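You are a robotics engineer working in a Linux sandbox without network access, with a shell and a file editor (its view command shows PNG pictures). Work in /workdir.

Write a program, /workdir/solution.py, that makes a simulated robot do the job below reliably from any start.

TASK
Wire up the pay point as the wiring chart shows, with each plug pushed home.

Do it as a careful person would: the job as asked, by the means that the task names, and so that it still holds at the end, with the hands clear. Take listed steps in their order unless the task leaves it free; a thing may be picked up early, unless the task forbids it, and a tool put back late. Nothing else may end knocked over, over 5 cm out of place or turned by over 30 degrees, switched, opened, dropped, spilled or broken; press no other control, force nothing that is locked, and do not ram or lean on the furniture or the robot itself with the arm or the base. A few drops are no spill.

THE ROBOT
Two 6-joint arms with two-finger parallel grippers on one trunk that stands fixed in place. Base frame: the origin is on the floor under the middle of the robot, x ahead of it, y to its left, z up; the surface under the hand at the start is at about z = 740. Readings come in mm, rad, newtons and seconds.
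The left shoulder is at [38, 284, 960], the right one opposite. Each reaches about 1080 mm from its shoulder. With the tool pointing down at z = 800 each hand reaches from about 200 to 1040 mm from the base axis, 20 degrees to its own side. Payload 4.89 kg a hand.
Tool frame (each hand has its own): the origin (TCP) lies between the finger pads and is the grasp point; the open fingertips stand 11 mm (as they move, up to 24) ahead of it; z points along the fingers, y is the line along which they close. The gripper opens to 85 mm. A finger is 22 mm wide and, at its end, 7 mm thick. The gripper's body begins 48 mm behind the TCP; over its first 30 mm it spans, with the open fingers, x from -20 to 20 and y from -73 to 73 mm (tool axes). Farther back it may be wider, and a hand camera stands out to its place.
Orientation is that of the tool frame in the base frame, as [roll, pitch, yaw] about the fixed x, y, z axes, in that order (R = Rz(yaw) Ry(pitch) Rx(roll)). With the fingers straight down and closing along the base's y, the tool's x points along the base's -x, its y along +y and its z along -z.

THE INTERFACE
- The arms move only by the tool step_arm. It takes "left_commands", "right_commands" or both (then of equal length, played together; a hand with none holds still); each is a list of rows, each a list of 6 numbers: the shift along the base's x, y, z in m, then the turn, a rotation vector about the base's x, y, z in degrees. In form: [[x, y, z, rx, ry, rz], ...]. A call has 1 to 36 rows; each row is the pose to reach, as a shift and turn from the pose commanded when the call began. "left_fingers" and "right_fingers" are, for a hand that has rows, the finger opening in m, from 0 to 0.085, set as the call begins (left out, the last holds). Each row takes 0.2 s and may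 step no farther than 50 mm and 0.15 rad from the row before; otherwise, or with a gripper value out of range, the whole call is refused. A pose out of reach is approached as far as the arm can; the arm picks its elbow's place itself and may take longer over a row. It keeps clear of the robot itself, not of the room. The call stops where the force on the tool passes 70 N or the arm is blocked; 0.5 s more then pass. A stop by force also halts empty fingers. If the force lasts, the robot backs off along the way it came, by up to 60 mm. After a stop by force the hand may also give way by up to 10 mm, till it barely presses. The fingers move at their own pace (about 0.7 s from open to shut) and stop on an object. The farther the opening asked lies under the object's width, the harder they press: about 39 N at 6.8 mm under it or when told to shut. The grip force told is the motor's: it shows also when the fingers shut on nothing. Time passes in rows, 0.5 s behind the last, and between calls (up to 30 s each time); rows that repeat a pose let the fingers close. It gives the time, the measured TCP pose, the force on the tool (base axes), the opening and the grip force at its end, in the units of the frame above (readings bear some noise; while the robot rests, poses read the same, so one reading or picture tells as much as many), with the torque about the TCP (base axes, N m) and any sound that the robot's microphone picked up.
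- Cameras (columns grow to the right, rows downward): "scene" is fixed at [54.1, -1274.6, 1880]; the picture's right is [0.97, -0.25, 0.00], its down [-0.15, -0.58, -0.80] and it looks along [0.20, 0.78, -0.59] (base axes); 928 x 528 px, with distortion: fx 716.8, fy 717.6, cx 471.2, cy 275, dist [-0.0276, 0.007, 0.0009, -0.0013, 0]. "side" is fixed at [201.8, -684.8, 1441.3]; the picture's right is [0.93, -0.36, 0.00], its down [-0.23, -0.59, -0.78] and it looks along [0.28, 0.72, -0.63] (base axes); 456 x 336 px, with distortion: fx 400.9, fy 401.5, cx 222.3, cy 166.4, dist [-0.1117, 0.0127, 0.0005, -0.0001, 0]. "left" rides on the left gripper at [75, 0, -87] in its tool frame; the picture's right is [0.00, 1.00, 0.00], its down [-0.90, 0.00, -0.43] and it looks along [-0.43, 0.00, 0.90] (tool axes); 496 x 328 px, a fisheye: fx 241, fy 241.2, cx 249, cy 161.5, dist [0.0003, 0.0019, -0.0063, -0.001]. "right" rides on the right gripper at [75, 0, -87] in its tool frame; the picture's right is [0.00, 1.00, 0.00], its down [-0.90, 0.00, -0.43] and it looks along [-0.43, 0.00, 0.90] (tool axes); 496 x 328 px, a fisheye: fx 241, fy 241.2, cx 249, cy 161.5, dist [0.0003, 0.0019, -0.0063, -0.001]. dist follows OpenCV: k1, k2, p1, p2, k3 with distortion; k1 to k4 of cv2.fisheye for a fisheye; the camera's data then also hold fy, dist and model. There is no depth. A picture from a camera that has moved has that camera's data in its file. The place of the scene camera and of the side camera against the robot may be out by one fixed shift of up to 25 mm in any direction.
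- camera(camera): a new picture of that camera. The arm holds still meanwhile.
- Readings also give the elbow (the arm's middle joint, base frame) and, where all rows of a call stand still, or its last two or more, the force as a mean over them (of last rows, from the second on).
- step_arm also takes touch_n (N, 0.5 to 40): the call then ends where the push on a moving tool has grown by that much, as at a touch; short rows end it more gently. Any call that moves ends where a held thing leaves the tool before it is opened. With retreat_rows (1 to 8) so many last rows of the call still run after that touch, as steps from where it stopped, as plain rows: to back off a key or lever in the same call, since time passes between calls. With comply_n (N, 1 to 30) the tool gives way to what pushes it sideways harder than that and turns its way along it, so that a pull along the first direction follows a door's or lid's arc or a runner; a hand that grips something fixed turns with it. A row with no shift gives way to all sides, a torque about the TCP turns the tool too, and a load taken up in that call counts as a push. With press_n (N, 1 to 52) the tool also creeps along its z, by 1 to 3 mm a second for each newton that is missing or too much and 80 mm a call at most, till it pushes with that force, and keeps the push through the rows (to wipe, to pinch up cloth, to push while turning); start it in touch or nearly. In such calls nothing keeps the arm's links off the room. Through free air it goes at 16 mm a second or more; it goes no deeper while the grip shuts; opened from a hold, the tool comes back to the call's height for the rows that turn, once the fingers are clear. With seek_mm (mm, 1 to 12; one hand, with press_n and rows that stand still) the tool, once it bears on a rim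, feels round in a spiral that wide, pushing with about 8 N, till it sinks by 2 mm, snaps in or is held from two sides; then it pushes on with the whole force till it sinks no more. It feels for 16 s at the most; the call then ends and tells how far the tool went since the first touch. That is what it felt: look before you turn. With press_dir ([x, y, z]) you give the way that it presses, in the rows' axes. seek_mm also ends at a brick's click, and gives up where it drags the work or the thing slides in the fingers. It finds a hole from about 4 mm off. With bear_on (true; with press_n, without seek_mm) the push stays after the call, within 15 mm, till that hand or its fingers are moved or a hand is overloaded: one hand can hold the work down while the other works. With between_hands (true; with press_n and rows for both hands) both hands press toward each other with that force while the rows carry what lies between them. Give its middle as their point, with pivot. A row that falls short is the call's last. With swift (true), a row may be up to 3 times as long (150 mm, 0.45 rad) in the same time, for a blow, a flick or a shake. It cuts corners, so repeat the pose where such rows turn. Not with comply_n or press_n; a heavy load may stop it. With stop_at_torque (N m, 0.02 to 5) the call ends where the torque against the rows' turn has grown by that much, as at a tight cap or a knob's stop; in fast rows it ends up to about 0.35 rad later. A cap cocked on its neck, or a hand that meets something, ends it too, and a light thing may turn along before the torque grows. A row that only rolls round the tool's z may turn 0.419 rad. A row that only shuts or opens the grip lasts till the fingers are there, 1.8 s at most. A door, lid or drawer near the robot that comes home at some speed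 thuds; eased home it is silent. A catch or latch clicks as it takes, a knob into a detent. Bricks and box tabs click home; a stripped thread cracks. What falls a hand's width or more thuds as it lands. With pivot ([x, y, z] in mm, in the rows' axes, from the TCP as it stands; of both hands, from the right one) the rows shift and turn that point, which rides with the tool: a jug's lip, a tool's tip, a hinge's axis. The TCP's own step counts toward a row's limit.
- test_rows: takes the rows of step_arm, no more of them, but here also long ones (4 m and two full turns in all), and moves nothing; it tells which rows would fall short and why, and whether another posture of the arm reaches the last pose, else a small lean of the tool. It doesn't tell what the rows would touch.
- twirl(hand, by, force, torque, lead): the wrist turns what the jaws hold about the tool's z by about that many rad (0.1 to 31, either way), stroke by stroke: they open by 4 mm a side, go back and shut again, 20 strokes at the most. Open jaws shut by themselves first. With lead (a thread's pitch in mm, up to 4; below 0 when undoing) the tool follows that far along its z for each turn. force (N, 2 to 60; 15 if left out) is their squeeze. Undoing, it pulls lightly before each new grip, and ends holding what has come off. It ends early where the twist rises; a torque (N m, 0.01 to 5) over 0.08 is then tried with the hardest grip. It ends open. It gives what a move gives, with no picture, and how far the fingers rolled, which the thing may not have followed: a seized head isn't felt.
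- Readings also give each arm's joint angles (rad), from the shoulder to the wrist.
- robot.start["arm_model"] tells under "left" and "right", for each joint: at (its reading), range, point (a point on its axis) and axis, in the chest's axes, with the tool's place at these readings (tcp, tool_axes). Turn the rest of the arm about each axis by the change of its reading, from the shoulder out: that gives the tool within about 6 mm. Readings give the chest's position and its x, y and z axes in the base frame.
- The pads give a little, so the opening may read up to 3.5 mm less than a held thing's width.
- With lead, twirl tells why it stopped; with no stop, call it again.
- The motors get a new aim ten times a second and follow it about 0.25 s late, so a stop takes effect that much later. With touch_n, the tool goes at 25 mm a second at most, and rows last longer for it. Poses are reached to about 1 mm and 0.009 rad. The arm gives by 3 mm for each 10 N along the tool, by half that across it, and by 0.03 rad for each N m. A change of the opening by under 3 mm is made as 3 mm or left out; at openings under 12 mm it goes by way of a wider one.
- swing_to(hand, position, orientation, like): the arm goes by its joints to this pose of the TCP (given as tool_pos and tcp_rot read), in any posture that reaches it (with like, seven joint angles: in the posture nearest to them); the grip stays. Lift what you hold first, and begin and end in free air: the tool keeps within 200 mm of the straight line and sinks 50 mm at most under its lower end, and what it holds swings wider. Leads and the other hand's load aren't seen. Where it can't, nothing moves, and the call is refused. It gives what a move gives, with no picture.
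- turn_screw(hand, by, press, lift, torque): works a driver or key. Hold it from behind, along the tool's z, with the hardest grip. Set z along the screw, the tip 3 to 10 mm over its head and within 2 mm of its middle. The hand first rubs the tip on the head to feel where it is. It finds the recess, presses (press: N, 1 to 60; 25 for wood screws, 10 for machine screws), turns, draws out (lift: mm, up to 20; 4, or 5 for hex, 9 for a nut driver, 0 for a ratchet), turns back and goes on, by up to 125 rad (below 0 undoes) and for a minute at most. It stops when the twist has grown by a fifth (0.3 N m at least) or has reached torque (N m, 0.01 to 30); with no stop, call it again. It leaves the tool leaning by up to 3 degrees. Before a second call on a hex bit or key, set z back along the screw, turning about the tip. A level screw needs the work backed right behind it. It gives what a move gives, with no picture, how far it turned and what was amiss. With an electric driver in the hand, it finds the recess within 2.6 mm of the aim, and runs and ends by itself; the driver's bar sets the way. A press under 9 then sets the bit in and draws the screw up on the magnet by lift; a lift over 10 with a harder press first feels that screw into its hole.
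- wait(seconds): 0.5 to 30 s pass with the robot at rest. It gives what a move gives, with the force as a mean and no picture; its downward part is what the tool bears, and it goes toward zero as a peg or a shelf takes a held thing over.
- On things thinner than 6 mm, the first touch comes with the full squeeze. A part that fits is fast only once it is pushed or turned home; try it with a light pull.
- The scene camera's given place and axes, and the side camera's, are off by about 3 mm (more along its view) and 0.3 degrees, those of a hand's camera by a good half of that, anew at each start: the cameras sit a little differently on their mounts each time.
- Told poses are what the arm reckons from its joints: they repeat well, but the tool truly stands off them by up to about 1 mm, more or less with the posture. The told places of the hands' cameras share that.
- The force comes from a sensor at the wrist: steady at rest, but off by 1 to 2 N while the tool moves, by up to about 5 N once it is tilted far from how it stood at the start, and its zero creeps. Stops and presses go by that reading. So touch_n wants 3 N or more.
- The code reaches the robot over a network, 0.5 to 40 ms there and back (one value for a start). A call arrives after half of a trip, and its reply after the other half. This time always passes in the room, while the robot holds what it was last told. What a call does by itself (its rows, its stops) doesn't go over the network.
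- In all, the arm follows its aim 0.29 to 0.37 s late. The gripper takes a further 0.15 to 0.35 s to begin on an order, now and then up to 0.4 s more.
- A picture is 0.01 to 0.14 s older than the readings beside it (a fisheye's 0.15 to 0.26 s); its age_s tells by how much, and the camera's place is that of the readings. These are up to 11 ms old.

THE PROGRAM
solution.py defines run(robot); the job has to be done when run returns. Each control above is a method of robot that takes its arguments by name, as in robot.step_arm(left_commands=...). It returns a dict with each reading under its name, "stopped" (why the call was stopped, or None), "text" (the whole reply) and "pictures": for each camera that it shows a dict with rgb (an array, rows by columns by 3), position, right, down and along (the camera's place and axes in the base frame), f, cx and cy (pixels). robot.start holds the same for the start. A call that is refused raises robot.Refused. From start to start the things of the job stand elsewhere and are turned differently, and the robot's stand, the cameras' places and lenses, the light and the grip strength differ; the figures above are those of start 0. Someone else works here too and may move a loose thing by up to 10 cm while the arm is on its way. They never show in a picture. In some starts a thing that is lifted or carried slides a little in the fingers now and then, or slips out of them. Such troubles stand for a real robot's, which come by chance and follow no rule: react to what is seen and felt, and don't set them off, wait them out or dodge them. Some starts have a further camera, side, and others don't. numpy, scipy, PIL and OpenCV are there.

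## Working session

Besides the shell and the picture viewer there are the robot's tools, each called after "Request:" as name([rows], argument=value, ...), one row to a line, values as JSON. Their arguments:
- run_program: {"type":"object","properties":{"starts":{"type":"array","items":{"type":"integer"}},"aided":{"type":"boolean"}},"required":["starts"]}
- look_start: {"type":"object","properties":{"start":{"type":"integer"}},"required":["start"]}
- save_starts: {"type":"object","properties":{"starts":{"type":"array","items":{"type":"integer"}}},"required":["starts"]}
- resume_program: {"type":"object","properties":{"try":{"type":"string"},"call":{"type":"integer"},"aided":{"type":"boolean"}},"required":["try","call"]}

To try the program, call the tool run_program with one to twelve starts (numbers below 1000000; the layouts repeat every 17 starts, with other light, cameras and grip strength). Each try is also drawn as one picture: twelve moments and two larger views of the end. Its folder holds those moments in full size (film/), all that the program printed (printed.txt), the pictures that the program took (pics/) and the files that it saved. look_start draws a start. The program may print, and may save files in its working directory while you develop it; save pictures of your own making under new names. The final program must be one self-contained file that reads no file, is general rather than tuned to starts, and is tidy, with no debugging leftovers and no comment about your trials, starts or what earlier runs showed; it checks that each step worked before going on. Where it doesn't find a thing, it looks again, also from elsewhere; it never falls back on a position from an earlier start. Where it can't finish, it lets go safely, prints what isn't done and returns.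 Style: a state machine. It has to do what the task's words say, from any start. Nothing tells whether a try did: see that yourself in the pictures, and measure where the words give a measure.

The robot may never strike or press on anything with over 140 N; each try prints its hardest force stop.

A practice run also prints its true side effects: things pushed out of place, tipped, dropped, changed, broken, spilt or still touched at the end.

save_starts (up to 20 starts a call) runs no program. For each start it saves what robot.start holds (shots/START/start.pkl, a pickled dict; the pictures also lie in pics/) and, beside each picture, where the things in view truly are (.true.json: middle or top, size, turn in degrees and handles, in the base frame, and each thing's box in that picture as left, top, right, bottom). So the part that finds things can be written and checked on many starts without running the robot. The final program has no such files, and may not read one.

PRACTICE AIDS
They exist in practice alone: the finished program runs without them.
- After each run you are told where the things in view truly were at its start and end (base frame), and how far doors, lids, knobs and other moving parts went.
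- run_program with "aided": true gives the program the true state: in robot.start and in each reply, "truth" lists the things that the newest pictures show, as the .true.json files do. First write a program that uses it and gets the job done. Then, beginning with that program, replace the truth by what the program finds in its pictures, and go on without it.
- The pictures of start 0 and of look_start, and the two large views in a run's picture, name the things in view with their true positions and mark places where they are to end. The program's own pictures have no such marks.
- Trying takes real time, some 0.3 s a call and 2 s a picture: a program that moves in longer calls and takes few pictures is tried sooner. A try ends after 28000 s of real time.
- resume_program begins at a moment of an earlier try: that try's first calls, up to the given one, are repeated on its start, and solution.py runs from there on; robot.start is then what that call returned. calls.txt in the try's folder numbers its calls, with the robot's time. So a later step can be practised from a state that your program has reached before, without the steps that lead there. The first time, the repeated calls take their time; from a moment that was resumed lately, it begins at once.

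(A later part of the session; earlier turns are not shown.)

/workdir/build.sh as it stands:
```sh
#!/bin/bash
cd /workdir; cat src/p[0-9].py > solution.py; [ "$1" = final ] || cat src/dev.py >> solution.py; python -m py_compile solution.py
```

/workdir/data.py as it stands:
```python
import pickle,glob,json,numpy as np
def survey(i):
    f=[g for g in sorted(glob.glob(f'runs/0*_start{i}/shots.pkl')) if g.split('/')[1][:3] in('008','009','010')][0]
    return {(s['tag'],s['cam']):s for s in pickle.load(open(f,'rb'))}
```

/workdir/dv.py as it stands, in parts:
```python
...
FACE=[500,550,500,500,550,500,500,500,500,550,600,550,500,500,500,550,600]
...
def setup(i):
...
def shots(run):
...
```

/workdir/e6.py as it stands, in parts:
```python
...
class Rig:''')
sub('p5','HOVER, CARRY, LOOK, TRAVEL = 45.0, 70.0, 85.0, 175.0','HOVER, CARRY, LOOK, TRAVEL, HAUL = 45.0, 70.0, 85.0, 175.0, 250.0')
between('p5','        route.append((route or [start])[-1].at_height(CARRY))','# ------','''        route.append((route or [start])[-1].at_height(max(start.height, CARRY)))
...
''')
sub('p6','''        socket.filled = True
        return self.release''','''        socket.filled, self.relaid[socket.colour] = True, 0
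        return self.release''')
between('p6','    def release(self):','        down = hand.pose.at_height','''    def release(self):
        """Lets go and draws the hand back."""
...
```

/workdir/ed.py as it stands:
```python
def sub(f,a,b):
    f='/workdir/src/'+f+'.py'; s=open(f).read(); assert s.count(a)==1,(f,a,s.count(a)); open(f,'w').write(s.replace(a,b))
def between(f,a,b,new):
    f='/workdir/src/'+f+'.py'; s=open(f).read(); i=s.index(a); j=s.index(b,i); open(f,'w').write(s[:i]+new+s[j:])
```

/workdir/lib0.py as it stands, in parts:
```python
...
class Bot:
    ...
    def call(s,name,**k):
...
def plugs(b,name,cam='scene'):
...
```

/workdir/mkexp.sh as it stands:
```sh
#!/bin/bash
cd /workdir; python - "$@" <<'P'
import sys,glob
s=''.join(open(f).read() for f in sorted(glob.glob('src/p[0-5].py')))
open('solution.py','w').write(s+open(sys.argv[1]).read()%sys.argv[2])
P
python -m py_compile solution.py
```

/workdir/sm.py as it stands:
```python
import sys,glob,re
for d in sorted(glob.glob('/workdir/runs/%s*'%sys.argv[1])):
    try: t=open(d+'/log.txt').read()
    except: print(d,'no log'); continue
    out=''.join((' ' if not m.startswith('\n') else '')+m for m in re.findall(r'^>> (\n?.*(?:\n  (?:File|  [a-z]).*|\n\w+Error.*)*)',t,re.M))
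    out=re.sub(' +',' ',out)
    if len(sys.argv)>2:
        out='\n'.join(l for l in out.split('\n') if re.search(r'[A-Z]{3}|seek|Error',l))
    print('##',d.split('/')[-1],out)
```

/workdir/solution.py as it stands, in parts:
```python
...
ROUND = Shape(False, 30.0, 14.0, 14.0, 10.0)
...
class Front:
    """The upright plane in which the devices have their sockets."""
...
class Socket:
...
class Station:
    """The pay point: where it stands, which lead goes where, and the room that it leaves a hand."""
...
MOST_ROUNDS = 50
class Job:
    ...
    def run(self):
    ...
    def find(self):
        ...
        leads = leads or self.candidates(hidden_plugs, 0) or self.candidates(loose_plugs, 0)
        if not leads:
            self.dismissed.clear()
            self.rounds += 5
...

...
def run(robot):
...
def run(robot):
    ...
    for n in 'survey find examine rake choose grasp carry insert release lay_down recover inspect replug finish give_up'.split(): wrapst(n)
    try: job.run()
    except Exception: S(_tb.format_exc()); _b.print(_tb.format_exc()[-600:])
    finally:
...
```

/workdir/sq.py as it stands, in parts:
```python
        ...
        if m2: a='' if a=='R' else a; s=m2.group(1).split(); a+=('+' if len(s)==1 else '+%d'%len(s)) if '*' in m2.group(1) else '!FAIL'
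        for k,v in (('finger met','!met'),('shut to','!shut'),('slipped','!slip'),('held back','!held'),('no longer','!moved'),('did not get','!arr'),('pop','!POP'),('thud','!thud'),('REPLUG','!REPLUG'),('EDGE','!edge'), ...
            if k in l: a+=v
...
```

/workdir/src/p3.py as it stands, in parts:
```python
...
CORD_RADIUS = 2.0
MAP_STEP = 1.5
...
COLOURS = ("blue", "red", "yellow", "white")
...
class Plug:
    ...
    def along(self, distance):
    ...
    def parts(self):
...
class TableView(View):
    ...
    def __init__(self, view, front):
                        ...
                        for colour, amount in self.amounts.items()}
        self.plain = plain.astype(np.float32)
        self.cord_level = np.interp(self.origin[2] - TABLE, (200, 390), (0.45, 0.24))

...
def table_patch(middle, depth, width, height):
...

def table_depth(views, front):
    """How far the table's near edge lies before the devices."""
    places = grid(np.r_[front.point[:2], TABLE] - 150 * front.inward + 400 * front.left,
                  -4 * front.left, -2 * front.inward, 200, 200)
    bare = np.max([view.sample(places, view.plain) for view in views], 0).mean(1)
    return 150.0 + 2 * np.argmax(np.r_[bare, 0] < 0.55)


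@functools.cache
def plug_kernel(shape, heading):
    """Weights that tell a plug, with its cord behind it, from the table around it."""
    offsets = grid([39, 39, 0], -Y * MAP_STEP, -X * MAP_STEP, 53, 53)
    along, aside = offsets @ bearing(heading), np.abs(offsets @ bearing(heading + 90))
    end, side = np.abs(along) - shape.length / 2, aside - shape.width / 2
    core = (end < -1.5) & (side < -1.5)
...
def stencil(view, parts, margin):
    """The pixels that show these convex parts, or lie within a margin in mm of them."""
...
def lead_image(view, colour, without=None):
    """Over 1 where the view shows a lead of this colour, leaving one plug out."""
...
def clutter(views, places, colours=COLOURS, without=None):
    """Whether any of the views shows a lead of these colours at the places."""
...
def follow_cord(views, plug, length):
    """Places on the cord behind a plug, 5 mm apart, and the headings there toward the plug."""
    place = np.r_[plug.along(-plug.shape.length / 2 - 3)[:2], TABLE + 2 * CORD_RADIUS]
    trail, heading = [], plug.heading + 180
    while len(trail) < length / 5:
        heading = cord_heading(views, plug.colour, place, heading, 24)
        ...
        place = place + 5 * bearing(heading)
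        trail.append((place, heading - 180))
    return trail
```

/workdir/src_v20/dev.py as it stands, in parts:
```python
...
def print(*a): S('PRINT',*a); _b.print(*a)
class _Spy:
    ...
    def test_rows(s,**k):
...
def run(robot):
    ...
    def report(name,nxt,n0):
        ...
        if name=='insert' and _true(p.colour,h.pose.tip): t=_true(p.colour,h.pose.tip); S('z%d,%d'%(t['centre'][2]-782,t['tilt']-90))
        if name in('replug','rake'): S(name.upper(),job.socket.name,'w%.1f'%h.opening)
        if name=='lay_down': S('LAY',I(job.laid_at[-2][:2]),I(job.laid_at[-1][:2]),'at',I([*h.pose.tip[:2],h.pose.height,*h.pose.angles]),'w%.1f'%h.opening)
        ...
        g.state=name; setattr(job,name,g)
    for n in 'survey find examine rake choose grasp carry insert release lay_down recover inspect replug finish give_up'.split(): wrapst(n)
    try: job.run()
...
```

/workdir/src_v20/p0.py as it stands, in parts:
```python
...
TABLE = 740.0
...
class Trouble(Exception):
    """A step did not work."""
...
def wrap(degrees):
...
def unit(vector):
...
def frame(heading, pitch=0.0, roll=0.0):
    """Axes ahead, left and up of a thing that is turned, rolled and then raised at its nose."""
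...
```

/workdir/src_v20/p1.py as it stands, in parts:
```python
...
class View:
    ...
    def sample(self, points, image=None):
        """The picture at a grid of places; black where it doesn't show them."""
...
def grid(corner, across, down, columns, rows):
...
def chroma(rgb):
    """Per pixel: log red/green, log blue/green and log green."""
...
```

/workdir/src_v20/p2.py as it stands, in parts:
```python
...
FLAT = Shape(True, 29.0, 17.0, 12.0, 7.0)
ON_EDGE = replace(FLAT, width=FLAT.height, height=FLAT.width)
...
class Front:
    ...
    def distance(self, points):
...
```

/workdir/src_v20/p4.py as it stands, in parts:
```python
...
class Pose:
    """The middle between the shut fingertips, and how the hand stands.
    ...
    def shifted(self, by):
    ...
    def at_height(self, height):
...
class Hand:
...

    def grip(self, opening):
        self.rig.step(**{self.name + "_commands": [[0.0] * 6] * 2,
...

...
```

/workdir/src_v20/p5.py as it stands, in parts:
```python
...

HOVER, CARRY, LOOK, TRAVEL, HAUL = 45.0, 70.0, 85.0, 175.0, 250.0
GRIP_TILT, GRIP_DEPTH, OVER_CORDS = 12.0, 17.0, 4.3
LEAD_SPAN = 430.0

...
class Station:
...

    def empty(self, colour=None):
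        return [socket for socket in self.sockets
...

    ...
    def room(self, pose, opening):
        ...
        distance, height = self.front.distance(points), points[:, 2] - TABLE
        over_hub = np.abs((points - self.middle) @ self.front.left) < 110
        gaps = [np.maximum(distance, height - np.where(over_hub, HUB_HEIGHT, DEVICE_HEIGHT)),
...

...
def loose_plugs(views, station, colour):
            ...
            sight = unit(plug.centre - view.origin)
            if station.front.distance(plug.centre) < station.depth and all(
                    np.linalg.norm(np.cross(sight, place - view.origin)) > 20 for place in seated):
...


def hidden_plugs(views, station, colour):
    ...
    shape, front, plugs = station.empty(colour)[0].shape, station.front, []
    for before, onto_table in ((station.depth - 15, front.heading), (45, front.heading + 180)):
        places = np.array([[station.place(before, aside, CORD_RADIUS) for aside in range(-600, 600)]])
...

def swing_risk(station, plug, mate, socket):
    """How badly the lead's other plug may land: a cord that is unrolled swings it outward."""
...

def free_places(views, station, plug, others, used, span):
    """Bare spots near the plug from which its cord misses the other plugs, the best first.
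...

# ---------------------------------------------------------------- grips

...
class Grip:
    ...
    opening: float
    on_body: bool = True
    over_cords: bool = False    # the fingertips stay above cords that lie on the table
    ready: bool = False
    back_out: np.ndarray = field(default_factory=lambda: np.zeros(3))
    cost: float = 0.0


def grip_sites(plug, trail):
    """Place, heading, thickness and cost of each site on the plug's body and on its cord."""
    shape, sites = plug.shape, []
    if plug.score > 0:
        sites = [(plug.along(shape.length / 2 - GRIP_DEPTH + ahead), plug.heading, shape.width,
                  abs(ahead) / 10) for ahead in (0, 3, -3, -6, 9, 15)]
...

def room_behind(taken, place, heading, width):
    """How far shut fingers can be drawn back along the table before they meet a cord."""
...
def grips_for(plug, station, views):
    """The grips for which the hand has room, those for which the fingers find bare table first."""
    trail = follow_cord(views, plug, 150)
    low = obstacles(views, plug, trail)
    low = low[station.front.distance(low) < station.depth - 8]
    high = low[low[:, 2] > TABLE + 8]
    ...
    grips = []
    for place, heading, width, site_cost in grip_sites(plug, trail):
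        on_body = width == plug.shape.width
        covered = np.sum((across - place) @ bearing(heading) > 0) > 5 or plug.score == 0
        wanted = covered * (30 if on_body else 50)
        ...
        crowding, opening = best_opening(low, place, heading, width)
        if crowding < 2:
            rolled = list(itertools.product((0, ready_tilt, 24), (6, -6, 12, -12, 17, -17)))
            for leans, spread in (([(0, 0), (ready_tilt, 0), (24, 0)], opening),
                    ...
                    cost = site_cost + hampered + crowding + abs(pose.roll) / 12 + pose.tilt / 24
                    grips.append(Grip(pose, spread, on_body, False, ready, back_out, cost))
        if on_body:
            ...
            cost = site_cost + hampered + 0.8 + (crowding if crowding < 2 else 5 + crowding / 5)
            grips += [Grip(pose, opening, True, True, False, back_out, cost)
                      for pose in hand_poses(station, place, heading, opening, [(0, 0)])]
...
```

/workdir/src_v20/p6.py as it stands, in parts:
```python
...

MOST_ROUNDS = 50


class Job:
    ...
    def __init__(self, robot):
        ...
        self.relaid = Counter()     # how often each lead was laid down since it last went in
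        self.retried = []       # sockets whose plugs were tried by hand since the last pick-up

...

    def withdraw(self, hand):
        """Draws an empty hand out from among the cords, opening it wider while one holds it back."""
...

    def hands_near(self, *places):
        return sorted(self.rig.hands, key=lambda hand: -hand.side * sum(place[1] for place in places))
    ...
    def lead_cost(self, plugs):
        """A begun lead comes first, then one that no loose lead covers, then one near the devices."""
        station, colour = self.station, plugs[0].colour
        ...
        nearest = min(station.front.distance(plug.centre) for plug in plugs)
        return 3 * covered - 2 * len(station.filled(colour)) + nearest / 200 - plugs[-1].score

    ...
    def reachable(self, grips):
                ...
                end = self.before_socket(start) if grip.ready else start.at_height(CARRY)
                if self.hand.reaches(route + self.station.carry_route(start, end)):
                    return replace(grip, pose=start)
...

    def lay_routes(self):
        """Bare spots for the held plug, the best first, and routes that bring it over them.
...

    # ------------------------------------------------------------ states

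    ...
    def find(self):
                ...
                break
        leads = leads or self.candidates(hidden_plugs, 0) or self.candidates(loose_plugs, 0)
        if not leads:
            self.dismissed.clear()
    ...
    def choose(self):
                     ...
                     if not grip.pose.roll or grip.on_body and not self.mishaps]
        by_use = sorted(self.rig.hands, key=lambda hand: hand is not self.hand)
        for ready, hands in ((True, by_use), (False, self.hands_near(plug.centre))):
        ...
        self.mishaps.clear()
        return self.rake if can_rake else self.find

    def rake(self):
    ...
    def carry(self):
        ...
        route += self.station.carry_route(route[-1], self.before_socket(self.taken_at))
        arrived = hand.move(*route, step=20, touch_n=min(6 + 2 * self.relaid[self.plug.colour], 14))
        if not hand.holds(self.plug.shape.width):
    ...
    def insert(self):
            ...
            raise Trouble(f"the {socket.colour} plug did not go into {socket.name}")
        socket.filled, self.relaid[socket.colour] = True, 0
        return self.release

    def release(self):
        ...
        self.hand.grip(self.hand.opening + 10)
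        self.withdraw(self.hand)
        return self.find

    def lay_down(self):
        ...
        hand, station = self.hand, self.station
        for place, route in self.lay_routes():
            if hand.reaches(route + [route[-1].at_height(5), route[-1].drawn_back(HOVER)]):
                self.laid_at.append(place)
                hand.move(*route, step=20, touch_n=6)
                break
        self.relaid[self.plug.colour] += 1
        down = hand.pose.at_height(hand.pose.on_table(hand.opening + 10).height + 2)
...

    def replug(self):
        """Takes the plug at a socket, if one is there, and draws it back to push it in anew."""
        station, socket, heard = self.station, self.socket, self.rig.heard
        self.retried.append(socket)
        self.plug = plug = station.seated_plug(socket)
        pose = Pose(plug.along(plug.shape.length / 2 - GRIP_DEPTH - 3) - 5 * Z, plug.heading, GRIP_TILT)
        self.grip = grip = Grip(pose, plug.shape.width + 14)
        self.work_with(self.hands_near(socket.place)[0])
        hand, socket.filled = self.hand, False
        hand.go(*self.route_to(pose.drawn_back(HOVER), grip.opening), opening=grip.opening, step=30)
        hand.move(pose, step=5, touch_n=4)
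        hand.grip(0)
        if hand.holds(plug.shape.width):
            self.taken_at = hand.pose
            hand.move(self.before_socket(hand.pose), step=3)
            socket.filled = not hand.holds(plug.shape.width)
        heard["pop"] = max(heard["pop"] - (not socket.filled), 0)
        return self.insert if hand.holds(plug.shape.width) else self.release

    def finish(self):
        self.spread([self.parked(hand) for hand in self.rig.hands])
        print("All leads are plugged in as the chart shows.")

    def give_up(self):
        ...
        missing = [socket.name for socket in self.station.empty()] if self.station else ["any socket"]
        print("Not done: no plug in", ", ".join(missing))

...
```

View /workdir/v/a.png

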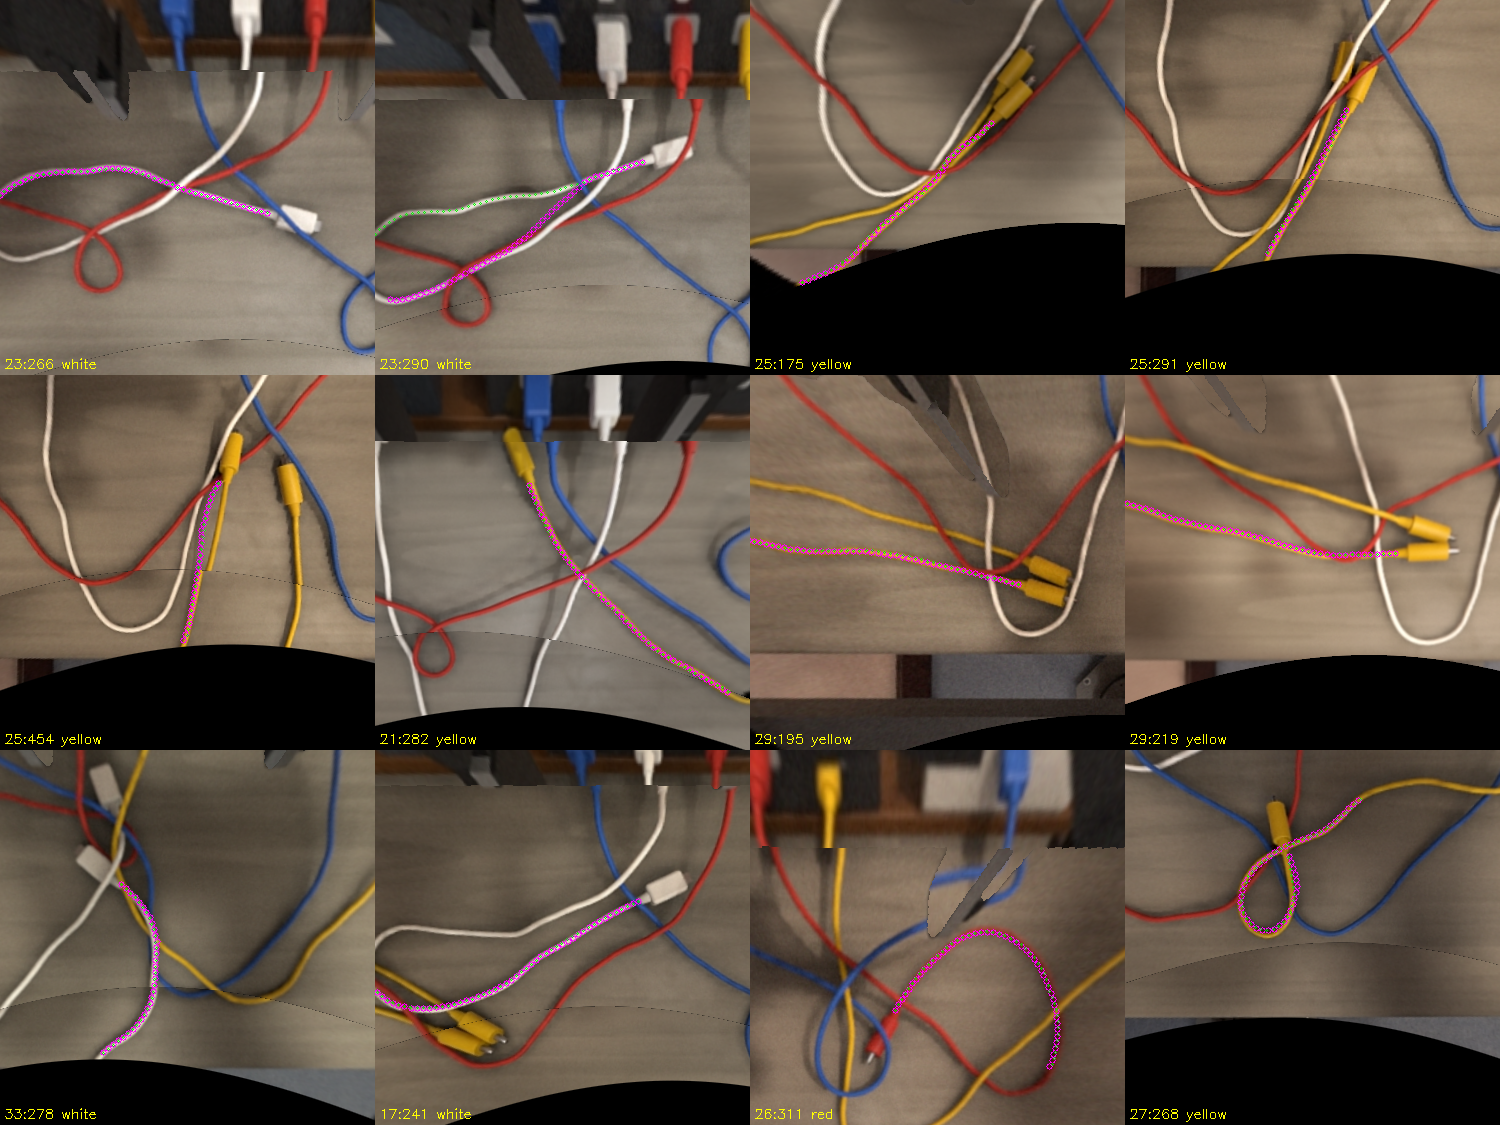

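```bash
cd /workdir && cat > t18.py <<'E'
from dv import *
def table_depth2(views, front):
    places = grid(np.r_[front.point[:2], TABLE] - 150 * front.inward + 400 * front.left,
                  -4 * front.left, -2 * front.inward, 200, 130)
    steps = []
    for view in views:
        tint = view.sample(places, chroma(view.rgb)) * [2, 2, 1]
        step = np.linalg.norm(tint[4:] - tint[:-4], axis=-1)
        seen = view.sample(places, view.usable.astype(np.float32))[:-4] > 0.5
        steps.append(np.where(seen, step, 0))
    prof=np.percentile(np.max(steps, 0), 30, axis=1)
    return prof
for i in range(17):
    V,f,S=setup(i); A,B=V['top','left'],V['top','right']; p=table_depth2([A,B],f)
    k=np.argmax(p>0.15); k+=np.argmax(p[k:k+5])
    print(i,FACE[i],table_depth([A,B],f),154+2*k,'%.2f'%p[k],'before %.2f'%p[:k-5].max(),'max at',154+2*p.argmax())
E
python t18.py
```

```text
0 500 306.0 300 0.54 before 0.06 max at 338
1 550 308.0 302 0.55 before 0.05 max at 388
2 500 308.0 300 0.57 before 0.09 max at 336
3 500 370.0 300 0.45 before 0.06 max at 336
4 550 306.0 300 0.52 before 0.06 max at 388
5 500 304.0 300 0.59 before 0.07 max at 336
6 500 304.0 298 0.50 before 0.07 max at 336
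7 500 304.0 300 0.58 before 0.06 max at 336
8 500 306.0 298 0.53 before 0.09 max at 336
9 550 308.0 300 0.52 before 0.10 max at 388
10 600 312.0 300 0.53 before 0.08 max at 386
11 550 322.0 300 0.57 before 0.06 max at 386
12 500 312.0 300 0.54 before 0.08 max at 336
13 500 306.0 298 0.58 before 0.07 max at 338
14 500 308.0 300 0.46 before 0.07 max at 338
15 550 308.0 302 0.51 before 0.07 max at 388
16 600 308.0 302 0.48 before 0.07 max at 302
```

```bash
cd /workdir && python - <<'E'
from ed import *
between('p3','def table_depth','@functools.cache','''def table_depth(views, front):
    """How far the table's near edge, the first sharp change all along it, lies before the devices."""
    places = grid(np.r_[front.point[:2], TABLE] - 150 * front.inward + 400 * front.left,
                  -4 * front.left, -2 * front.inward, 200, 130)
    changes = []
    for view in views:
        tint = view.sample(places, chroma(view.rgb)) * [2, 2, 1]
        seen = view.sample(places, view.usable.astype(np.float32))[:-4] > 0.5
        changes.append(seen * np.linalg.norm(tint[4:] - tint[:-4], axis=-1))
    profile = np.percentile(np.max(changes, 0), 30, axis=1)
    return 158.0 + 2 * np.argmax(profile >= min(0.25, profile.max()))


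''')
sub('p3','''        self.plain = plain.astype(np.float32)
''','')
# hand
sub('p4','''    def grip(self, opening):''','''    def lead(self, poses, force):
        """Leads a held plug through the poses; False, and a little way back, if it is held up."""
        steps = steps_through([self.pose, *poses], 10)
        if self.move(*poses, step=20, touch_n=force):
            return True
        reached = np.argmin([np.linalg.norm(step.tcp - self.pose.tcp) for step in steps])
        self.move(*steps[max(reached - 3, 0):reached + 1][::-1], step=10)
        return False

    def grip(self, opening):''')
# station
sub('p5','HOVER, CARRY, LOOK, TRAVEL, HAUL = 45.0, 70.0, 85.0, 175.0, 250.0','HOVER, CARRY, LOOK, TRAVEL = 45.0, 70.0, 85.0, 175.0')
sub('p5','LEAD_SPAN = 430.0','LEAD_SPAN, SHORT_TRAIL = 430.0, 85.0')
sub('p5','''    def empty(self, colour=None):''','''    def aside(self, places):
        return (places - self.middle) @ self.front.left

    def empty(self, colour=None):''')
sub('p5','np.abs((points - self.middle) @ self.front.left) < 110','np.abs(self.aside(points)) < 110')
sub('p5','station.front.distance(plug.centre) < station.depth and all(','station.front.distance(plug.centre) < station.depth + 6 and all(')
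sub('p5','(station.depth - 15, front.heading)','(station.depth - 10, front.heading)')
sub('p5','''def swing_risk(''','''def may_fall(views, station, plugs):
    """Whether a lead that no socket holds hangs over the table's edge, with its plugs near it."""
    colour = plugs[0].colour
    edge = np.array([[station.place(station.depth - 5, aside, CORD_RADIUS) for aside in range(-600, 600)]])
    margin = np.mean([station.depth - station.front.distance(plug.centre) for plug in plugs])
    return not station.filled(colour) and margin < 85 and clutter(views, edge, [colour]).sum() > 3


def swing_risk(''')
between('p5','def free_places','# ---------------------------------------------------------------- grips','''def free_places(views, station, plug, others, used, clearance):
    """Spots near the plug with bare table round them, the best first.

    From them its cord misses the other plugs and reaches the socket that holds its other end.
    """
    places = table_patch(station.place(station.depth / 2, 0, 0), station.depth, 940, CORD_RADIUS)
    bare = ndimage.distance_transform_edt(~clutter(views, places)) * MAP_STEP
    before = station.front.distance(places)

    def away_from(place):
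        return np.linalg.norm((places - place)[..., :2], axis=-1)

    cost = np.maximum(clearance - bare, 0) / 5 + away_from(plug.centre) / 80
    cost += np.maximum(np.abs(places[..., 1]) - max(abs(plug.centre[1]), 170), 0) / 60
    cost += np.maximum(95 - before, 0) / 40 + 100 * ((before < 70) | (before > station.depth - 80))
    cost += sum(2.0 * (away_from(place) < 40) for place in used)
    for other in others:
        ahead, aside, _ = np.moveaxis((places - other.centre) @ frame(plug.heading), -1, 0)
        cost += 1.5 * ((ahead > 0) & (ahead < 140) & (np.abs(aside) < 28))
    for socket in station.filled():
        cost += 5 * (away_from(socket.place) < 95)
    for socket in station.filled(plug.colour):
        cost += np.maximum(away_from(socket.place) - LEAD_SPAN, 0) / 10
    for _ in range(6):
        place = places[np.unravel_index(cost.argmin(), cost.shape)]
        cost += 50 * (away_from(place) < 60)
        yield place


''')
sub('p5','''    on_body: bool = True
    over_cords''','''    trail: float = 0.0          # how much cord lies between the fingers and the plug's body
    over_cords''')
sub('p5','''    cost: float = 0.0


def grip_sites''','''    cost: float = 0.0

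    @property
    def on_body(self):
        return self.trail == 0


def grip_sites''')
between('p5','def grip_sites','def room_behind','''def grip_sites(plug, cord):
    """Place, heading, thickness, trail and cost of each site on the plug's body and on its cord."""
    shape, sites = plug.shape, []
    if plug.score > 0:
        sites = [(plug.along(shape.length / 2 - GRIP_DEPTH + ahead), plug.heading, shape.width, 0,
                  abs(ahead) / 10) for ahead in (0, 3, -3, -6, 9, 15)]
    for number, (place, heading) in list(enumerate(cord))[1::2]:
        trail = 8 + 5 * number + 150 * (plug.score == 0)
        sites.append((place, heading, 2 * CORD_RADIUS, trail, 2 + number / 16 + (trail > SHORT_TRAIL)))
    return sites


def obstacles(views, plug, cord):
    """The places round a plug, each at its greatest height, where the views agree on a lead.

    The plug itself and its own cord don't count.
    """
    known = np.array([plug.centre] + [place for place, _ in cord])
    table = table_patch((known.min(0) + known.max(0)) / 2, *np.ptp(known, axis=0)[:2] + 160, 0)
    foreign = np.ones((*table.shape[:2], len(COLOURS)), bool)
    for place, heading in cord:
        beside = (np.abs((table - place) @ frame(heading))[..., :2] > [9, 5.5]).any(-1)
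        foreign[..., COLOURS.index(plug.colour)] &= beside
    leads = [np.dstack([lead_image(view, colour, plug) for colour in COLOURS]) for view in views]
    sights = [(view.usable & ~stencil(view, plug.parts(), 1)).astype(np.uint8) for view in views]
    tops = np.zeros(table.shape[:2])
    for height in (2, 6, 11, 16, 21, 26, 31, 36, 41):
        places = table + height * Z
        shown = np.array([view.sample(places, lead) > 1 for view, lead in zip(views, leads)]) & foreign
        unseen = np.array([view.sample(places, sight) == 0 for view, sight in zip(views, sights)])
        agreed = (shown | unseen[..., None]).all(0) & (shown.sum(0) > np.digitize(height, (8, 18)))
        tops[agreed.any(-1)] = height
    return (table + tops[..., None] * Z)[tops > 0]


''')
sub('p5','''    trail = follow_cord(views, plug, 150)
    low = obstacles(views, plug, trail)
    low = low[station.front.distance(low) < station.depth - 8]''','''    cord = follow_cord(views, plug, 220)
    low = obstacles(views, plug, cord)
    low = low[station.front.distance(low) < station.depth - 3]''')
sub('p5','''    for place, heading, width, site_cost in grip_sites(plug, trail):
        on_body = width == plug.shape.width
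''','''    for place, heading, width, trail, site_cost in grip_sites(plug, cord):
        on_body = trail == 0
''')
sub('p5','if crowding < 2:\n            rolled','if crowding < 2 and station.front.distance(place) < station.depth:\n            rolled')
sub('p5','Grip(pose, spread, on_body, False, ready','Grip(pose, spread, trail, False, ready')
sub('p5','Grip(pose, opening, True, True, False','Grip(pose, opening, trail, True, False')
sub('p3','''    trail, heading = [], plug.heading + 180
    while len(trail) < length / 5:''','''    cord, heading = [], plug.heading + 180
    while len(cord) < length / 5:''')
sub('p3','''        trail.append((place, heading - 180))
    return trail''','''        cord.append((place, heading - 180))
    return cord''')

# job
sub('p6','''        self.retried = []''','''        self.hauled = Counter()     # how often each lead was hauled out
        self.retried = []''')
between('p6','    def withdraw','    def hands_near','''    def withdraw(self, hand, height=LOOK + 5):
        """Draws an empty hand out from among the cords; where one holds it back, it gives way."""
        station, out = self.station, hand.pose.drawn_back(HOVER)
        upright = replace(out, roll=0.0).at_height(max(out.height + 10, height))
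        route = [out, upright] if station.way_is_clear([out, upright], hand.opening) else [out]
        for force in (7, 9, 12, 40):
            route = [pose for pose in route[:-1] if pose.height > hand.pose.height] + route[-1:]
            slack = hand.read("force")
            if hand.move(*route, step=12, touch_n=force):
                return
            eased = hand.pose.shifted(20 * unit(hand.read("force") - slack + 1e-6))
            if eased.height > 25 and station.way_is_clear([hand.pose, eased], hand.opening):
                hand.move(eased, step=10)
            elif station.room(hand.pose, hand.opening + 25) > 2:
                hand.grip(hand.opening + 25)

    def parked(self, hand):
        return Pose(np.array([340, self.station.middle[1] + hand.side * 490, TABLE + 430]))

''')
sub('p6','''        """A begun lead comes first, then one that no loose lead covers, then one near the devices."""''',
'''        """First comes a lead that may fall, then a begun one, an uncovered one, one near the devices."""''')
sub('p6','''        return 3 * covered - 2 * len(station.filled(colour)) + nearest / 200 - plugs[-1].score''',
'''        return (3 * covered - 2 * len(station.filled(colour)) + nearest / 200 - plugs[-1].score
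                - 4 * may_fall(self.overview, station, plugs))''')
sub('p6','''                if self.hand.reaches(route + self.station.carry_route(start, end)):''',
'''                route += self.station.carry_route(start, end) + [end.at_height(TRAVEL)]
                if self.hand.reaches(route):''')
between('p6','    def lay_routes','    # ------------------------------------------------------------ states','''    def landings(self):
        """Bare spots for the held plug, the best first, each with a pose that brings it there.

        A plug that stands on edge is tipped over, and a lead that has been laid down again and
        again is drawn straight.
        """
        hand, station, front, start = self.hand, self.station, self.station.front, self.hand.pose
        reach = (self.plug.centre - self.taken_at.tip) @ frame(self.taken_at.heading)
        facing = wrap(self.plug.heading + start.heading - self.taken_at.heading)
        plug = replace(self.plug, centre=start.tip + frame(start.heading) @ reach,
                       heading=np.clip(facing, -100, 100))
        self.laid_at.append(plug.centre)
        for anchor in station.filled(plug.colour) if self.relaid[plug.colour] % 3 == 2 else ():
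            side = np.sign((self.socket.place - anchor.place) @ front.left)
            plug = replace(plug, centre=anchor.place - 150 * front.inward + 380 * side * front.left,
                           heading=80 * side)
        on_edge = plug.shape.flat and hand.holds(ON_EDGE.width)
        rolls = (-1) ** self.relaid[plug.colour] * np.array([50, -50, 35, -35, 0] if on_edge else [0])
        headings = (start.heading + plug.heading - facing, start.heading)
        for place in free_places(self.overview, station, plug, self.others, self.laid_at[-4:], 38):
            for roll, heading in itertools.product(rolls, headings):
                yield place, Pose(place - frame(heading) @ reach, heading, start.tilt, roll)

    def draggings(self):
        """The same for a plug that trails far behind the fingers, and is dragged to the spot."""
        station, start, centre = self.station, self.hand.pose, self.plug.centre
        self.laid_at.append(centre)
        back = unit((start.tip - centre) * [1, 1, 0])
        aim = replace(self.plug, centre=start.tip + 120 * back)
        for place in free_places(self.overview, station, aim, [], self.laid_at[-4:], 60):
            way = unit((place - centre) * [1, 1, 0])
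            bend = np.degrees(np.arctan2(np.cross(back, way)[2], back @ way))
            end = Pose(place + self.grip.trail * way, start.heading + bend, start.tilt)
            beyond = station.aside(end.tip) - np.clip(station.aside(end.tip), -520, 520)
            yield place, station.within(end.shifted(-beyond * station.front.left), 90, station.depth - 60)

    def haul_route(self):
        """Poses that lead the held plug high up beside the devices, where the table is bare."""
        station, start = self.station, self.hand.pose
        side = np.sign(sum(station.aside(socket.place) for socket in station.sockets
                           if socket.colour == self.socket.colour))
        turns = self.hauled[self.socket.colour]
        for height in (540, 460, 380):
            top = Pose(station.place(160, 400 * side, height), HAUL_HEADINGS[turns % 3] * side, start.tilt)
            route = station.carry_route(start, start)[:-2] + [top]
            if self.hand.reaches(route):
                return route
        return [start]

    def unplug(self, hand):
        """Takes the plug at the socket and draws it back; False if none is there or it stays in."""
        station, socket, heard = self.station, self.socket, self.rig.heard
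        self.plug = plug = station.seated_plug(socket)
        pose = Pose(plug.along(plug.shape.length / 2 - GRIP_DEPTH - 3) - 5 * Z, plug.heading, GRIP_TILT)
        self.grip = grip = Grip(pose, plug.shape.width + 14)
        self.work_with(hand)
        socket.filled = False
        hand.go(*self.route_to(pose.drawn_back(HOVER), grip.opening), opening=grip.opening, step=30)
        hand.move(pose, step=5, touch_n=4)
        hand.grip(0)
        if hand.holds(plug.shape.width):
            self.taken_at = hand.pose
            hand.move(self.before_socket(hand.pose), step=3)
            socket.filled = not hand.holds(plug.shape.width)
        heard["pop"] = max(heard["pop"] - (not socket.filled), 0)
        return hand.holds(plug.shape.width)

''')
sub('p6','MOST_ROUNDS = 50','MOST_ROUNDS = 50\nHAUL_HEADINGS = (0, -80, 60)')
sub('p6','''        leads = leads or self.candidates(hidden_plugs, 0) or self.candidates(loose_plugs, 0)
''','''        begun = [socket for socket in station.filled() if station.empty(socket.colour)]
        if begun and not leads and self.rounds % 2:
            self.socket = min(begun, key=lambda socket: self.hauled[socket.colour])
            return self.haul
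        leads = leads or self.candidates(hidden_plugs, 0) or self.candidates(loose_plugs, 0)
''')
sub('p6','''        by_use = sorted(''','''        anchors = station.filled(plug.colour)
        if anchors and self.hauled[plug.colour] * 3 <= self.relaid[plug.colour]:
            patient = self.relaid[plug.colour] < 3
            grips = [grip for grip in grips if grip.ready or patient and grip.trail <= SHORT_TRAIL
                     and grip.cost < 5]
        by_use = sorted(''')
sub('p6','''        return self.rake if can_rake else self.find
''','''        if anchors and not (can_rake and self.hauled[plug.colour] % 2):
            self.socket = anchors[0]
            return self.haul
        return self.rake if can_rake else self.find
''')
sub('p6','''        arrived = hand.move(*route, step=20, touch_n=min(6 + 2 * self.relaid[self.plug.colour], 14))''',
'''        arrived = hand.lead(route, min(6 + 2 * self.relaid[self.plug.colour], 14))''')
sub('p6','''        socket.filled, self.relaid[socket.colour] = True, 0
''','''        socket.filled = True
        if not self.station.empty(socket.colour) or not self.hauled[socket.colour]:
            self.relaid[socket.colour] = 0
''')
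sub('p6','''        self.withdraw(self.hand)
        return self.find
''','''        self.withdraw(self.hand, LOOK + 5 if self.socket.filled else TRAVEL)
        return self.find
''')
sub('p6','''        for place, route in self.lay_routes():
            if hand.reaches(route + [route[-1].at_height(5), route[-1].drawn_back(HOVER)]):
                self.laid_at.append(place)
                hand.move(*route, step=20, touch_n=6)
                break
''','''        away = self.lift_off()
        for place, pose in self.draggings() if self.grip.trail > SHORT_TRAIL else self.landings():
            route = away + station.carry_route(away[-1], pose.at_height(25))
            if station.room(pose.at_height(5), FLAT.width + 10) > 3 and hand.reaches(
                    route + [pose.at_height(5), replace(pose, roll=0.0).at_height(TRAVEL)]):
                self.laid_at.append(place)
                hand.lead(route, 6)
                break
''')
between('p6','    def replug','    def finish','''    def replug(self):
        """Draws a doubtful plug back, if it is there, to push it in anew."""
        self.retried.append(self.socket)
        return self.insert if self.unplug(self.hands_near(self.socket.place)[0]) else self.release

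    def haul(self):
        """Frees a plug that can't be taken: the lead is hauled out by its other plug, which goes back."""
        station, colour = self.station, self.socket.colour
        self.hauled[colour] += 1
        self.dismissed.clear()
        self.mishaps.clear()
        ends = [socket.place - station.middle for socket in station.sockets if socket.colour == colour]
        if not self.unplug(self.hands_near(*ends)[0]):
            return self.release
        start, route = self.hand.pose, self.haul_route()
        self.hand.lead(route, 9)
        arrived = self.hand.lead(route[-2::-1] + [start], 9)
        if not (arrived and self.hand.holds(self.plug.shape.width)):
            raise Trouble(f"the {colour} plug did not get back to {self.socket.name}")
        return self.insert

''')
sub('p6','''        print("Not done: no plug in", ", ".join(missing))''','''        print("Not done: no plug in " + ", ".join(missing) if missing else "Not done: the last check")''')
sub('dev',"'survey find examine rake choose grasp carry insert release lay_down recover inspect replug finish give_up'","'survey find examine rake choose grasp carry insert release lay_down recover inspect replug haul finish give_up'")
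sub('dev',"if name in('replug','rake')","if name in('replug','rake','haul')")
sub('sq',"","") if 0 else None
E
sed -i "s/('RAKE','!RAKE')/('RAKE','!RAKE'),('HAUL','!HAUL')/" sq.py; grep -n "\.plain" src/*.py; ./build.sh; cat data.py | head -30
```

```text
import pickle,glob,json,numpy as np
def survey(i):
    f=[g for g in sorted(glob.glob(f'runs/0*_start{i}/shots.pkl')) if g.split('/')[1][:3] in('008','009','010')][0]
    return {(s['tag'],s['cam']):s for s in pickle.load(open(f,'rb'))}
```

```bash
cd /workdir && python - <<'E'
from ed import *
between('p6','        begun = [socket for socket in station.filled()','        if not leads:\n            self.dismissed.clear()','''        begun = sorted((socket for socket in station.filled() if station.empty(socket.colour)),
                       key=lambda socket: self.hauled[socket.colour])
        if not leads and (not begun or self.hauled[begun[0].colour]):
            leads = self.candidates(hidden_plugs, 0) or self.candidates(loose_plugs, 0)
        if begun and not leads:
            self.socket = begun[0]
            return self.haul
''')
between('p6','        if anchors and self.hauled[plug.colour] * 3','        by_use = sorted(','''        if anchors:
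            grips = [grip for grip in grips if self.relaid[plug.colour] < (5 if grip.ready else 3)
                     and (self.hauled[plug.colour] or grip.trail <= SHORT_TRAIL and grip.cost < 5)]
''')
sub('p6','''        socket.filled = True
        if not self.station.empty(socket.colour) or not self.hauled[socket.colour]:
            self.relaid[socket.colour] = 0
''','''        socket.filled, self.relaid[socket.colour] = True, 0
''')
sub('p6','''        self.hauled[colour] += 1
''','''        self.hauled[colour], self.relaid[colour] = self.hauled[colour] + 1, 0
''')
sub('p6','HAUL_HEADINGS = (0, -80, 60)','HAUL_HEADINGS = (60, 0, -80)')
sub('dev',"    try: job.run()\n","""    if 'CASES' in globals():
        c=min(CASES,key=lambda c:abs(c['t']-robot.start['t'])); S('case',c['name'],robot.start['t'])
        job.station=Station(Front(np.array(c['front'][0]),c['front'][1]),[Socket(np.array(p),FLAT if k in('blue','white') else ROUND,k+('hub' if h else 'dev'),k,h,f) for p,k,f,h in c['socks']],300.)
        for h in job.rig.hands: h.lens=np.array(c['lens'][h.name])
        job.hand=job.rig.hands[0]; job.survey=job.find; job.rounds=MOST_ROUNDS-c['rounds']; exec(c['code'],globals(),{'job':job})
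    try: job.run()
""")
E
cat > res.py <<'E'
# python res.py run:call[:rounds[:code]] ...  -> solution.py that resumes at these moments
import sys,pickle,glob,re,subprocess,numpy as np
cases=[]
for a in sys.argv[1:]:
    r,n,*k=a.split(':',3); n=int(n); SH=pickle.load(open('runs/%s/shots.pkl'%r,'rb'))
    s=[s for s in SH if s['n']>n][0]; t=[float(l.split()[1]) for l in open('runs/%s/calls.txt'%r) if l.split()[0]==str(n)][0]
    cases.append(dict(name=a[:20],t=t,front=(s['front'][0].tolist(),float(s['front'][1])),socks=[(p.tolist(),c,bool(f),bool(h)) for p,c,f,h in s['socks']],
        lens={c:[x for x in SH if x['cam']==c][-1]['lens'].tolist() for c in('left','right')},rounds=int(k[0]) if k else 8,code=k[1] if len(k)>1 else ''))
subprocess.run('./build.sh'); open('solution.py','a').write('\nCASES=%r\n'%cases); print([(c['name'],c['t']) for c in cases])
E
python res.py 020_start23:290:5 020_start26:441:5 020_start25:175:8; sed -n '289,292p' runs/020_start23/calls.txt
```

```text
[('020_start23:290:5', 580.9), ('020_start26:441:5', 837.4), ('020_start25:175:8', 315.9)]
289 576.5 s step_arm
290 580.9 s step_arm
291 584.8 s step_arm
292 587.1 s step_arm
```

Request:
resume_program(try="020_start23", call=290, aided=true)

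```text
start 23: the program ran to its end; ended at 831 s after 131 calls; force stops 0; side effects: none; picture: runs/021_start23/film.png
truly, at the start (base frame, mm): blue lead middle [417.0, -157.0, 742.0]; blue plug middle [417.0, 1.0, 746.0], turned -9.0 degrees; blue plug middle [464.0, -6.0, 746.0], turned -9.0 degrees; white lead middle [367.0, 153.0, 742.0]; white plug middle [319.0, 2.0, 746.0], turned 171.0 degrees; white plug middle [367.0, -5.0, 746.0], turned 171.0 degrees; red lead middle [252.0, -240.0, 742.0]; red plug middle [243.0, -80.0, 747.0], turned -6.0 degrees; red plug middle [291.0, -85.0, 747.0], turned -6.0 degrees; yellow lead middle [305.0, 357.0, 742.0]; yellow plug middle [280.0, 199.0, 747.0], turned 179.0 degrees; yellow plug middle [328.0, 198.0, 747.0], turned 179.0 degrees; wiring chart middle [768.0, -133.0, 873.0], turned -85.0 degrees
truly, at the end (base frame, mm): blue lead middle [360.0, -62.0, 754.0]; blue plug middle [483.0, -185.0, 782.0], turned -90.0 degrees; blue plug middle [483.0, 66.0, 782.0], turned -90.0 degrees; white lead middle [323.0, 156.0, 749.0]; white plug middle [483.0, 22.0, 782.0], turned -89.0 degrees; white plug middle [321.0, 356.0, 749.0], turned 45.0 degrees; red lead middle [376.0, 147.0, 757.0]; red plug middle [485.0, -22.0, 782.0], turned -91.0 degrees; red plug middle [485.0, 315.0, 782.0], turned -89.0 degrees; yellow lead middle [345.0, -205.0, 755.0]; yellow plug middle [485.0, -320.0, 782.0], turned -90.0 degrees; yellow plug middle [485.0, -66.0, 782.0], turned -90.0 degrees
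Not done: no plug in whitedev
```

Request:
resume_program(try="020_start26", call=441, aided=true)

```text
start 26: the program ran to its end; ended at 885 s after 30 calls; force stops 1, the hardest at 77 N; side effects: none; picture: runs/022_start26/film.png
truly, at the start (base frame, mm): blue lead middle [541.0, -289.0, 773.0]; blue plug middle [458.0, -175.0, 746.0], turned 39.0 degrees; blue plug middle [495.0, -145.0, 746.0], turned 39.0 degrees; white lead middle [452.0, 301.0, 742.0]; white plug middle [399.0, 162.0, 746.0], turned 152.0 degrees; white plug middle [442.0, 139.0, 746.0], turned 152.0 degrees; red lead middle [390.0, -281.0, 742.0]; red plug middle [336.0, -131.0, 747.0], turned 11.0 degrees; red plug middle [383.0, -121.0, 747.0], turned 11.0 degrees; yellow lead middle [359.0, 154.0, 742.0]; yellow plug middle [336.0, -5.0, 747.0], turned 180.0 degrees; yellow plug middle [384.0, -5.0, 747.0], turned 180.0 degrees; wiring chart middle [798.0, 32.0, 873.0], turned -87.0 degrees
truly, at the end (base frame, mm): blue lead middle [399.0, -33.0, 756.0]; blue plug middle [532.0, 65.0, 781.0], turned 94.0 degrees; blue plug middle [401.0, -170.0, 754.0], turned -91.0 degrees; white lead middle [383.0, 93.0, 755.0]; white plug middle [533.0, 22.0, 782.0], turned -90.0 degrees; white plug middle [533.0, 180.0, 782.0], turned -90.0 degrees; red lead middle [414.0, 146.0, 775.0]; red plug middle [533.0, -22.0, 782.0], turned -90.0 degrees; red plug middle [534.0, 315.0, 782.0], turned -83.0 degrees; yellow lead middle [398.0, -154.0, 757.0]; yellow plug middle [534.0, -320.0, 781.0], turned -91.0 degrees; yellow plug middle [534.0, -66.0, 781.0], turned -89.0 degrees
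Setback: a hand did not get where it was sent
Setback: a hand did not get where it was sent
Setback: a hand did not get where it was sent
Not done: no plug in bluedev
```

```bash
cd /workdir && python sm.py 021 | cut -c1-240; python sm.py 022 | cut -c1-240; grep -m3 "short\|out of reach" runs/022_start26/log.txt | cut -c1-300; grep -m4 -A3 "== find" runs/022_start26/log.txt | cut -c1-300 | head -12; python ov.py 021_start23:0:620
```

```text
## 021_start23  case 020_start23:290:5 580.9
#0 t587 white (444,-15,-70) 1.0 ->dev 0.81 err(0.7,0.2,-0.0) 0 pitch0 R PINCH d111 o15 (-77,0,6) c3.4 back w3.1 z0.7 LAY (445,-15) (403,-49) at (373,43,2,-77,0,0) w3.1
#25 t646 white (436,53,30) 1.0 ->dev 0.60 EDGE RAISED(5.7,-19.5) DISMISS
#37 t666 white (376,75,170) 1.0 ->dev views6 0.48 RAISED(15.2,14.0) DISMISS HEARD haul #73 ['heard: pop'] HAUL whitehub w16.7 ins 30* z-1,2
#84 t777 white (288,387,40) 1.3 ->dev 0.84 err(-0.0,-0.3,0.0) 0 pitch0 L BODY d17 o33 (-143,24,0) c1.0 tests20 w17.1 z4.0 LAY (286,385) (310,348) at (309,347,7,-143,24,0) w17.1 PRINT Not done: no plug in whitedev
END t831 real1340
## 022_start26  case 020_start26:441:5 837.4
#0 t842 blue (447,-211,-80) 1.2 ->dev 0.88 EDGE RAISED(5.4,-21.5) err(-0.3,-0.9,-0.6) 88 pitch-25 R BODY d15 o28 (-70,0,0) c0.0 w12.0 z-0.3 LAY (448,-208) (399,-163) at (398,-161,11,-70,0,35) w12.0 PRINT Setback: a hand did not get where it
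END t885 real1440
   test: right hand would fall short: row 13, 14 (row 13: the arm would meet the robot's body; short by 8.0 mm and 0.105 rad; another posture of the arm reaches the last pose)
   test: right hand would fall short: row 13, 14 (row 13: the arm would meet the robot's body; short by 8.0 mm and 0.105 rad; another posture of the arm reaches the last pose)
   #25 t879 r4.9 r 17 [ 377.  -168.6  783.4] [-70.    0.   34.7] F [-2. -2. -2.] w 21.6 right hand out of reach, approached as far as the arm can: row 4 (row 4: the arm would mee / stops so far: 1, the hardest at 77 N
== find t837 real1376
   #1 t842 r2.6 both 17 [ 384.2  170.1 1019.7] [-0.1 -0.   0. ] F [-1.  0.  0.] w 85.1 stops so far: 1, the hardest at 77 N
   #2 pic[0] left
   #3 pic[1] right
--
== find t879 real1436
   #26 t881 r1.4 both 17 [ 344.8  453.6 1153.6] [-0.1  0.   0.1] F [-0.  0.  0.] w 85.1 right hand out of reach, approached as far as the arm can: row 1 (row 1: the arm would mee / stops so far: 1, the hardest at 77 N
>> PRINT Setback: a hand did not get where it was sent
== recover t881 real1437
--
== find t883 real1439
   #29 t884 r0.8 both 17 [ 349.9  418.2 1137.1] [-0.1 -0.1  0.2] F [-0. -0. -0.] w 85.1 right hand out of reach, approached as far as the arm can: row 1 (row 1: the arm would mee / stops so far: 1, the hardest at 77 N
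```

View /workdir/v/ov.png

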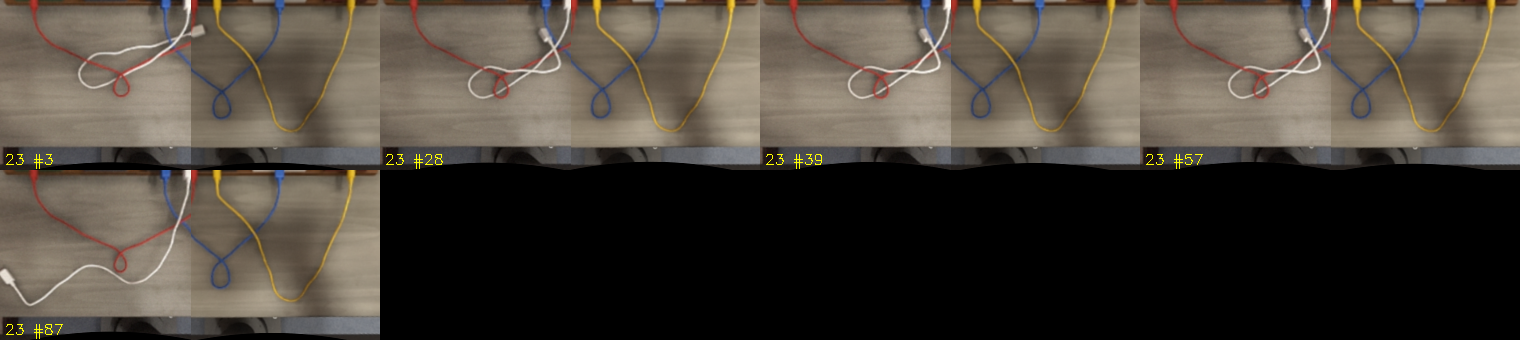

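```bash
cd /workdir && cat > exp_reach.py <<'E'

VARIANT='%s'
def run(robot):
    import pickle
    rig=Rig(robot); L,R=rig.hands
    rig.move({L:[Pose(np.array([340.,490,TABLE+430]))],R:[Pose(np.array([380.,-170,TABLE+175]))]})
    out={}
    for tilt in (0,12,24):
      for x in (240,280,320,360,400,450,500):
        for y in range(-560,441,100):
            res=''
            for hs in ((0,-30,-60,-90,-120,-150),(0,30,60,90,120,150)):
                start=R.pose; p=Pose(np.array([x,y,TABLE+70.]),0,0)
                poses=[p.at_height(120)]+[replace(p,heading=h,tilt=tilt).at_height(z) for h in hs for z in(70,3,70)]
                t=robot.test_rows(right_commands=[start.row_to(q) for q in poses])['text']
                m=re.search(r'fall short: row ([\d, ]+)',t); bad={(int(k)-2)//3 for k in m.group(1).replace(',',' ').split()} if m else set()
                s=''.join('x' if i in bad else '.' for i in range(6)); res+=s[::-1] if not res else s[1:]
            out[tilt,x,y]=res
    pickle.dump(out,open('reach.pkl','wb'))
E
./mkexp.sh exp_reach.py a
```

```text
(no output)
```

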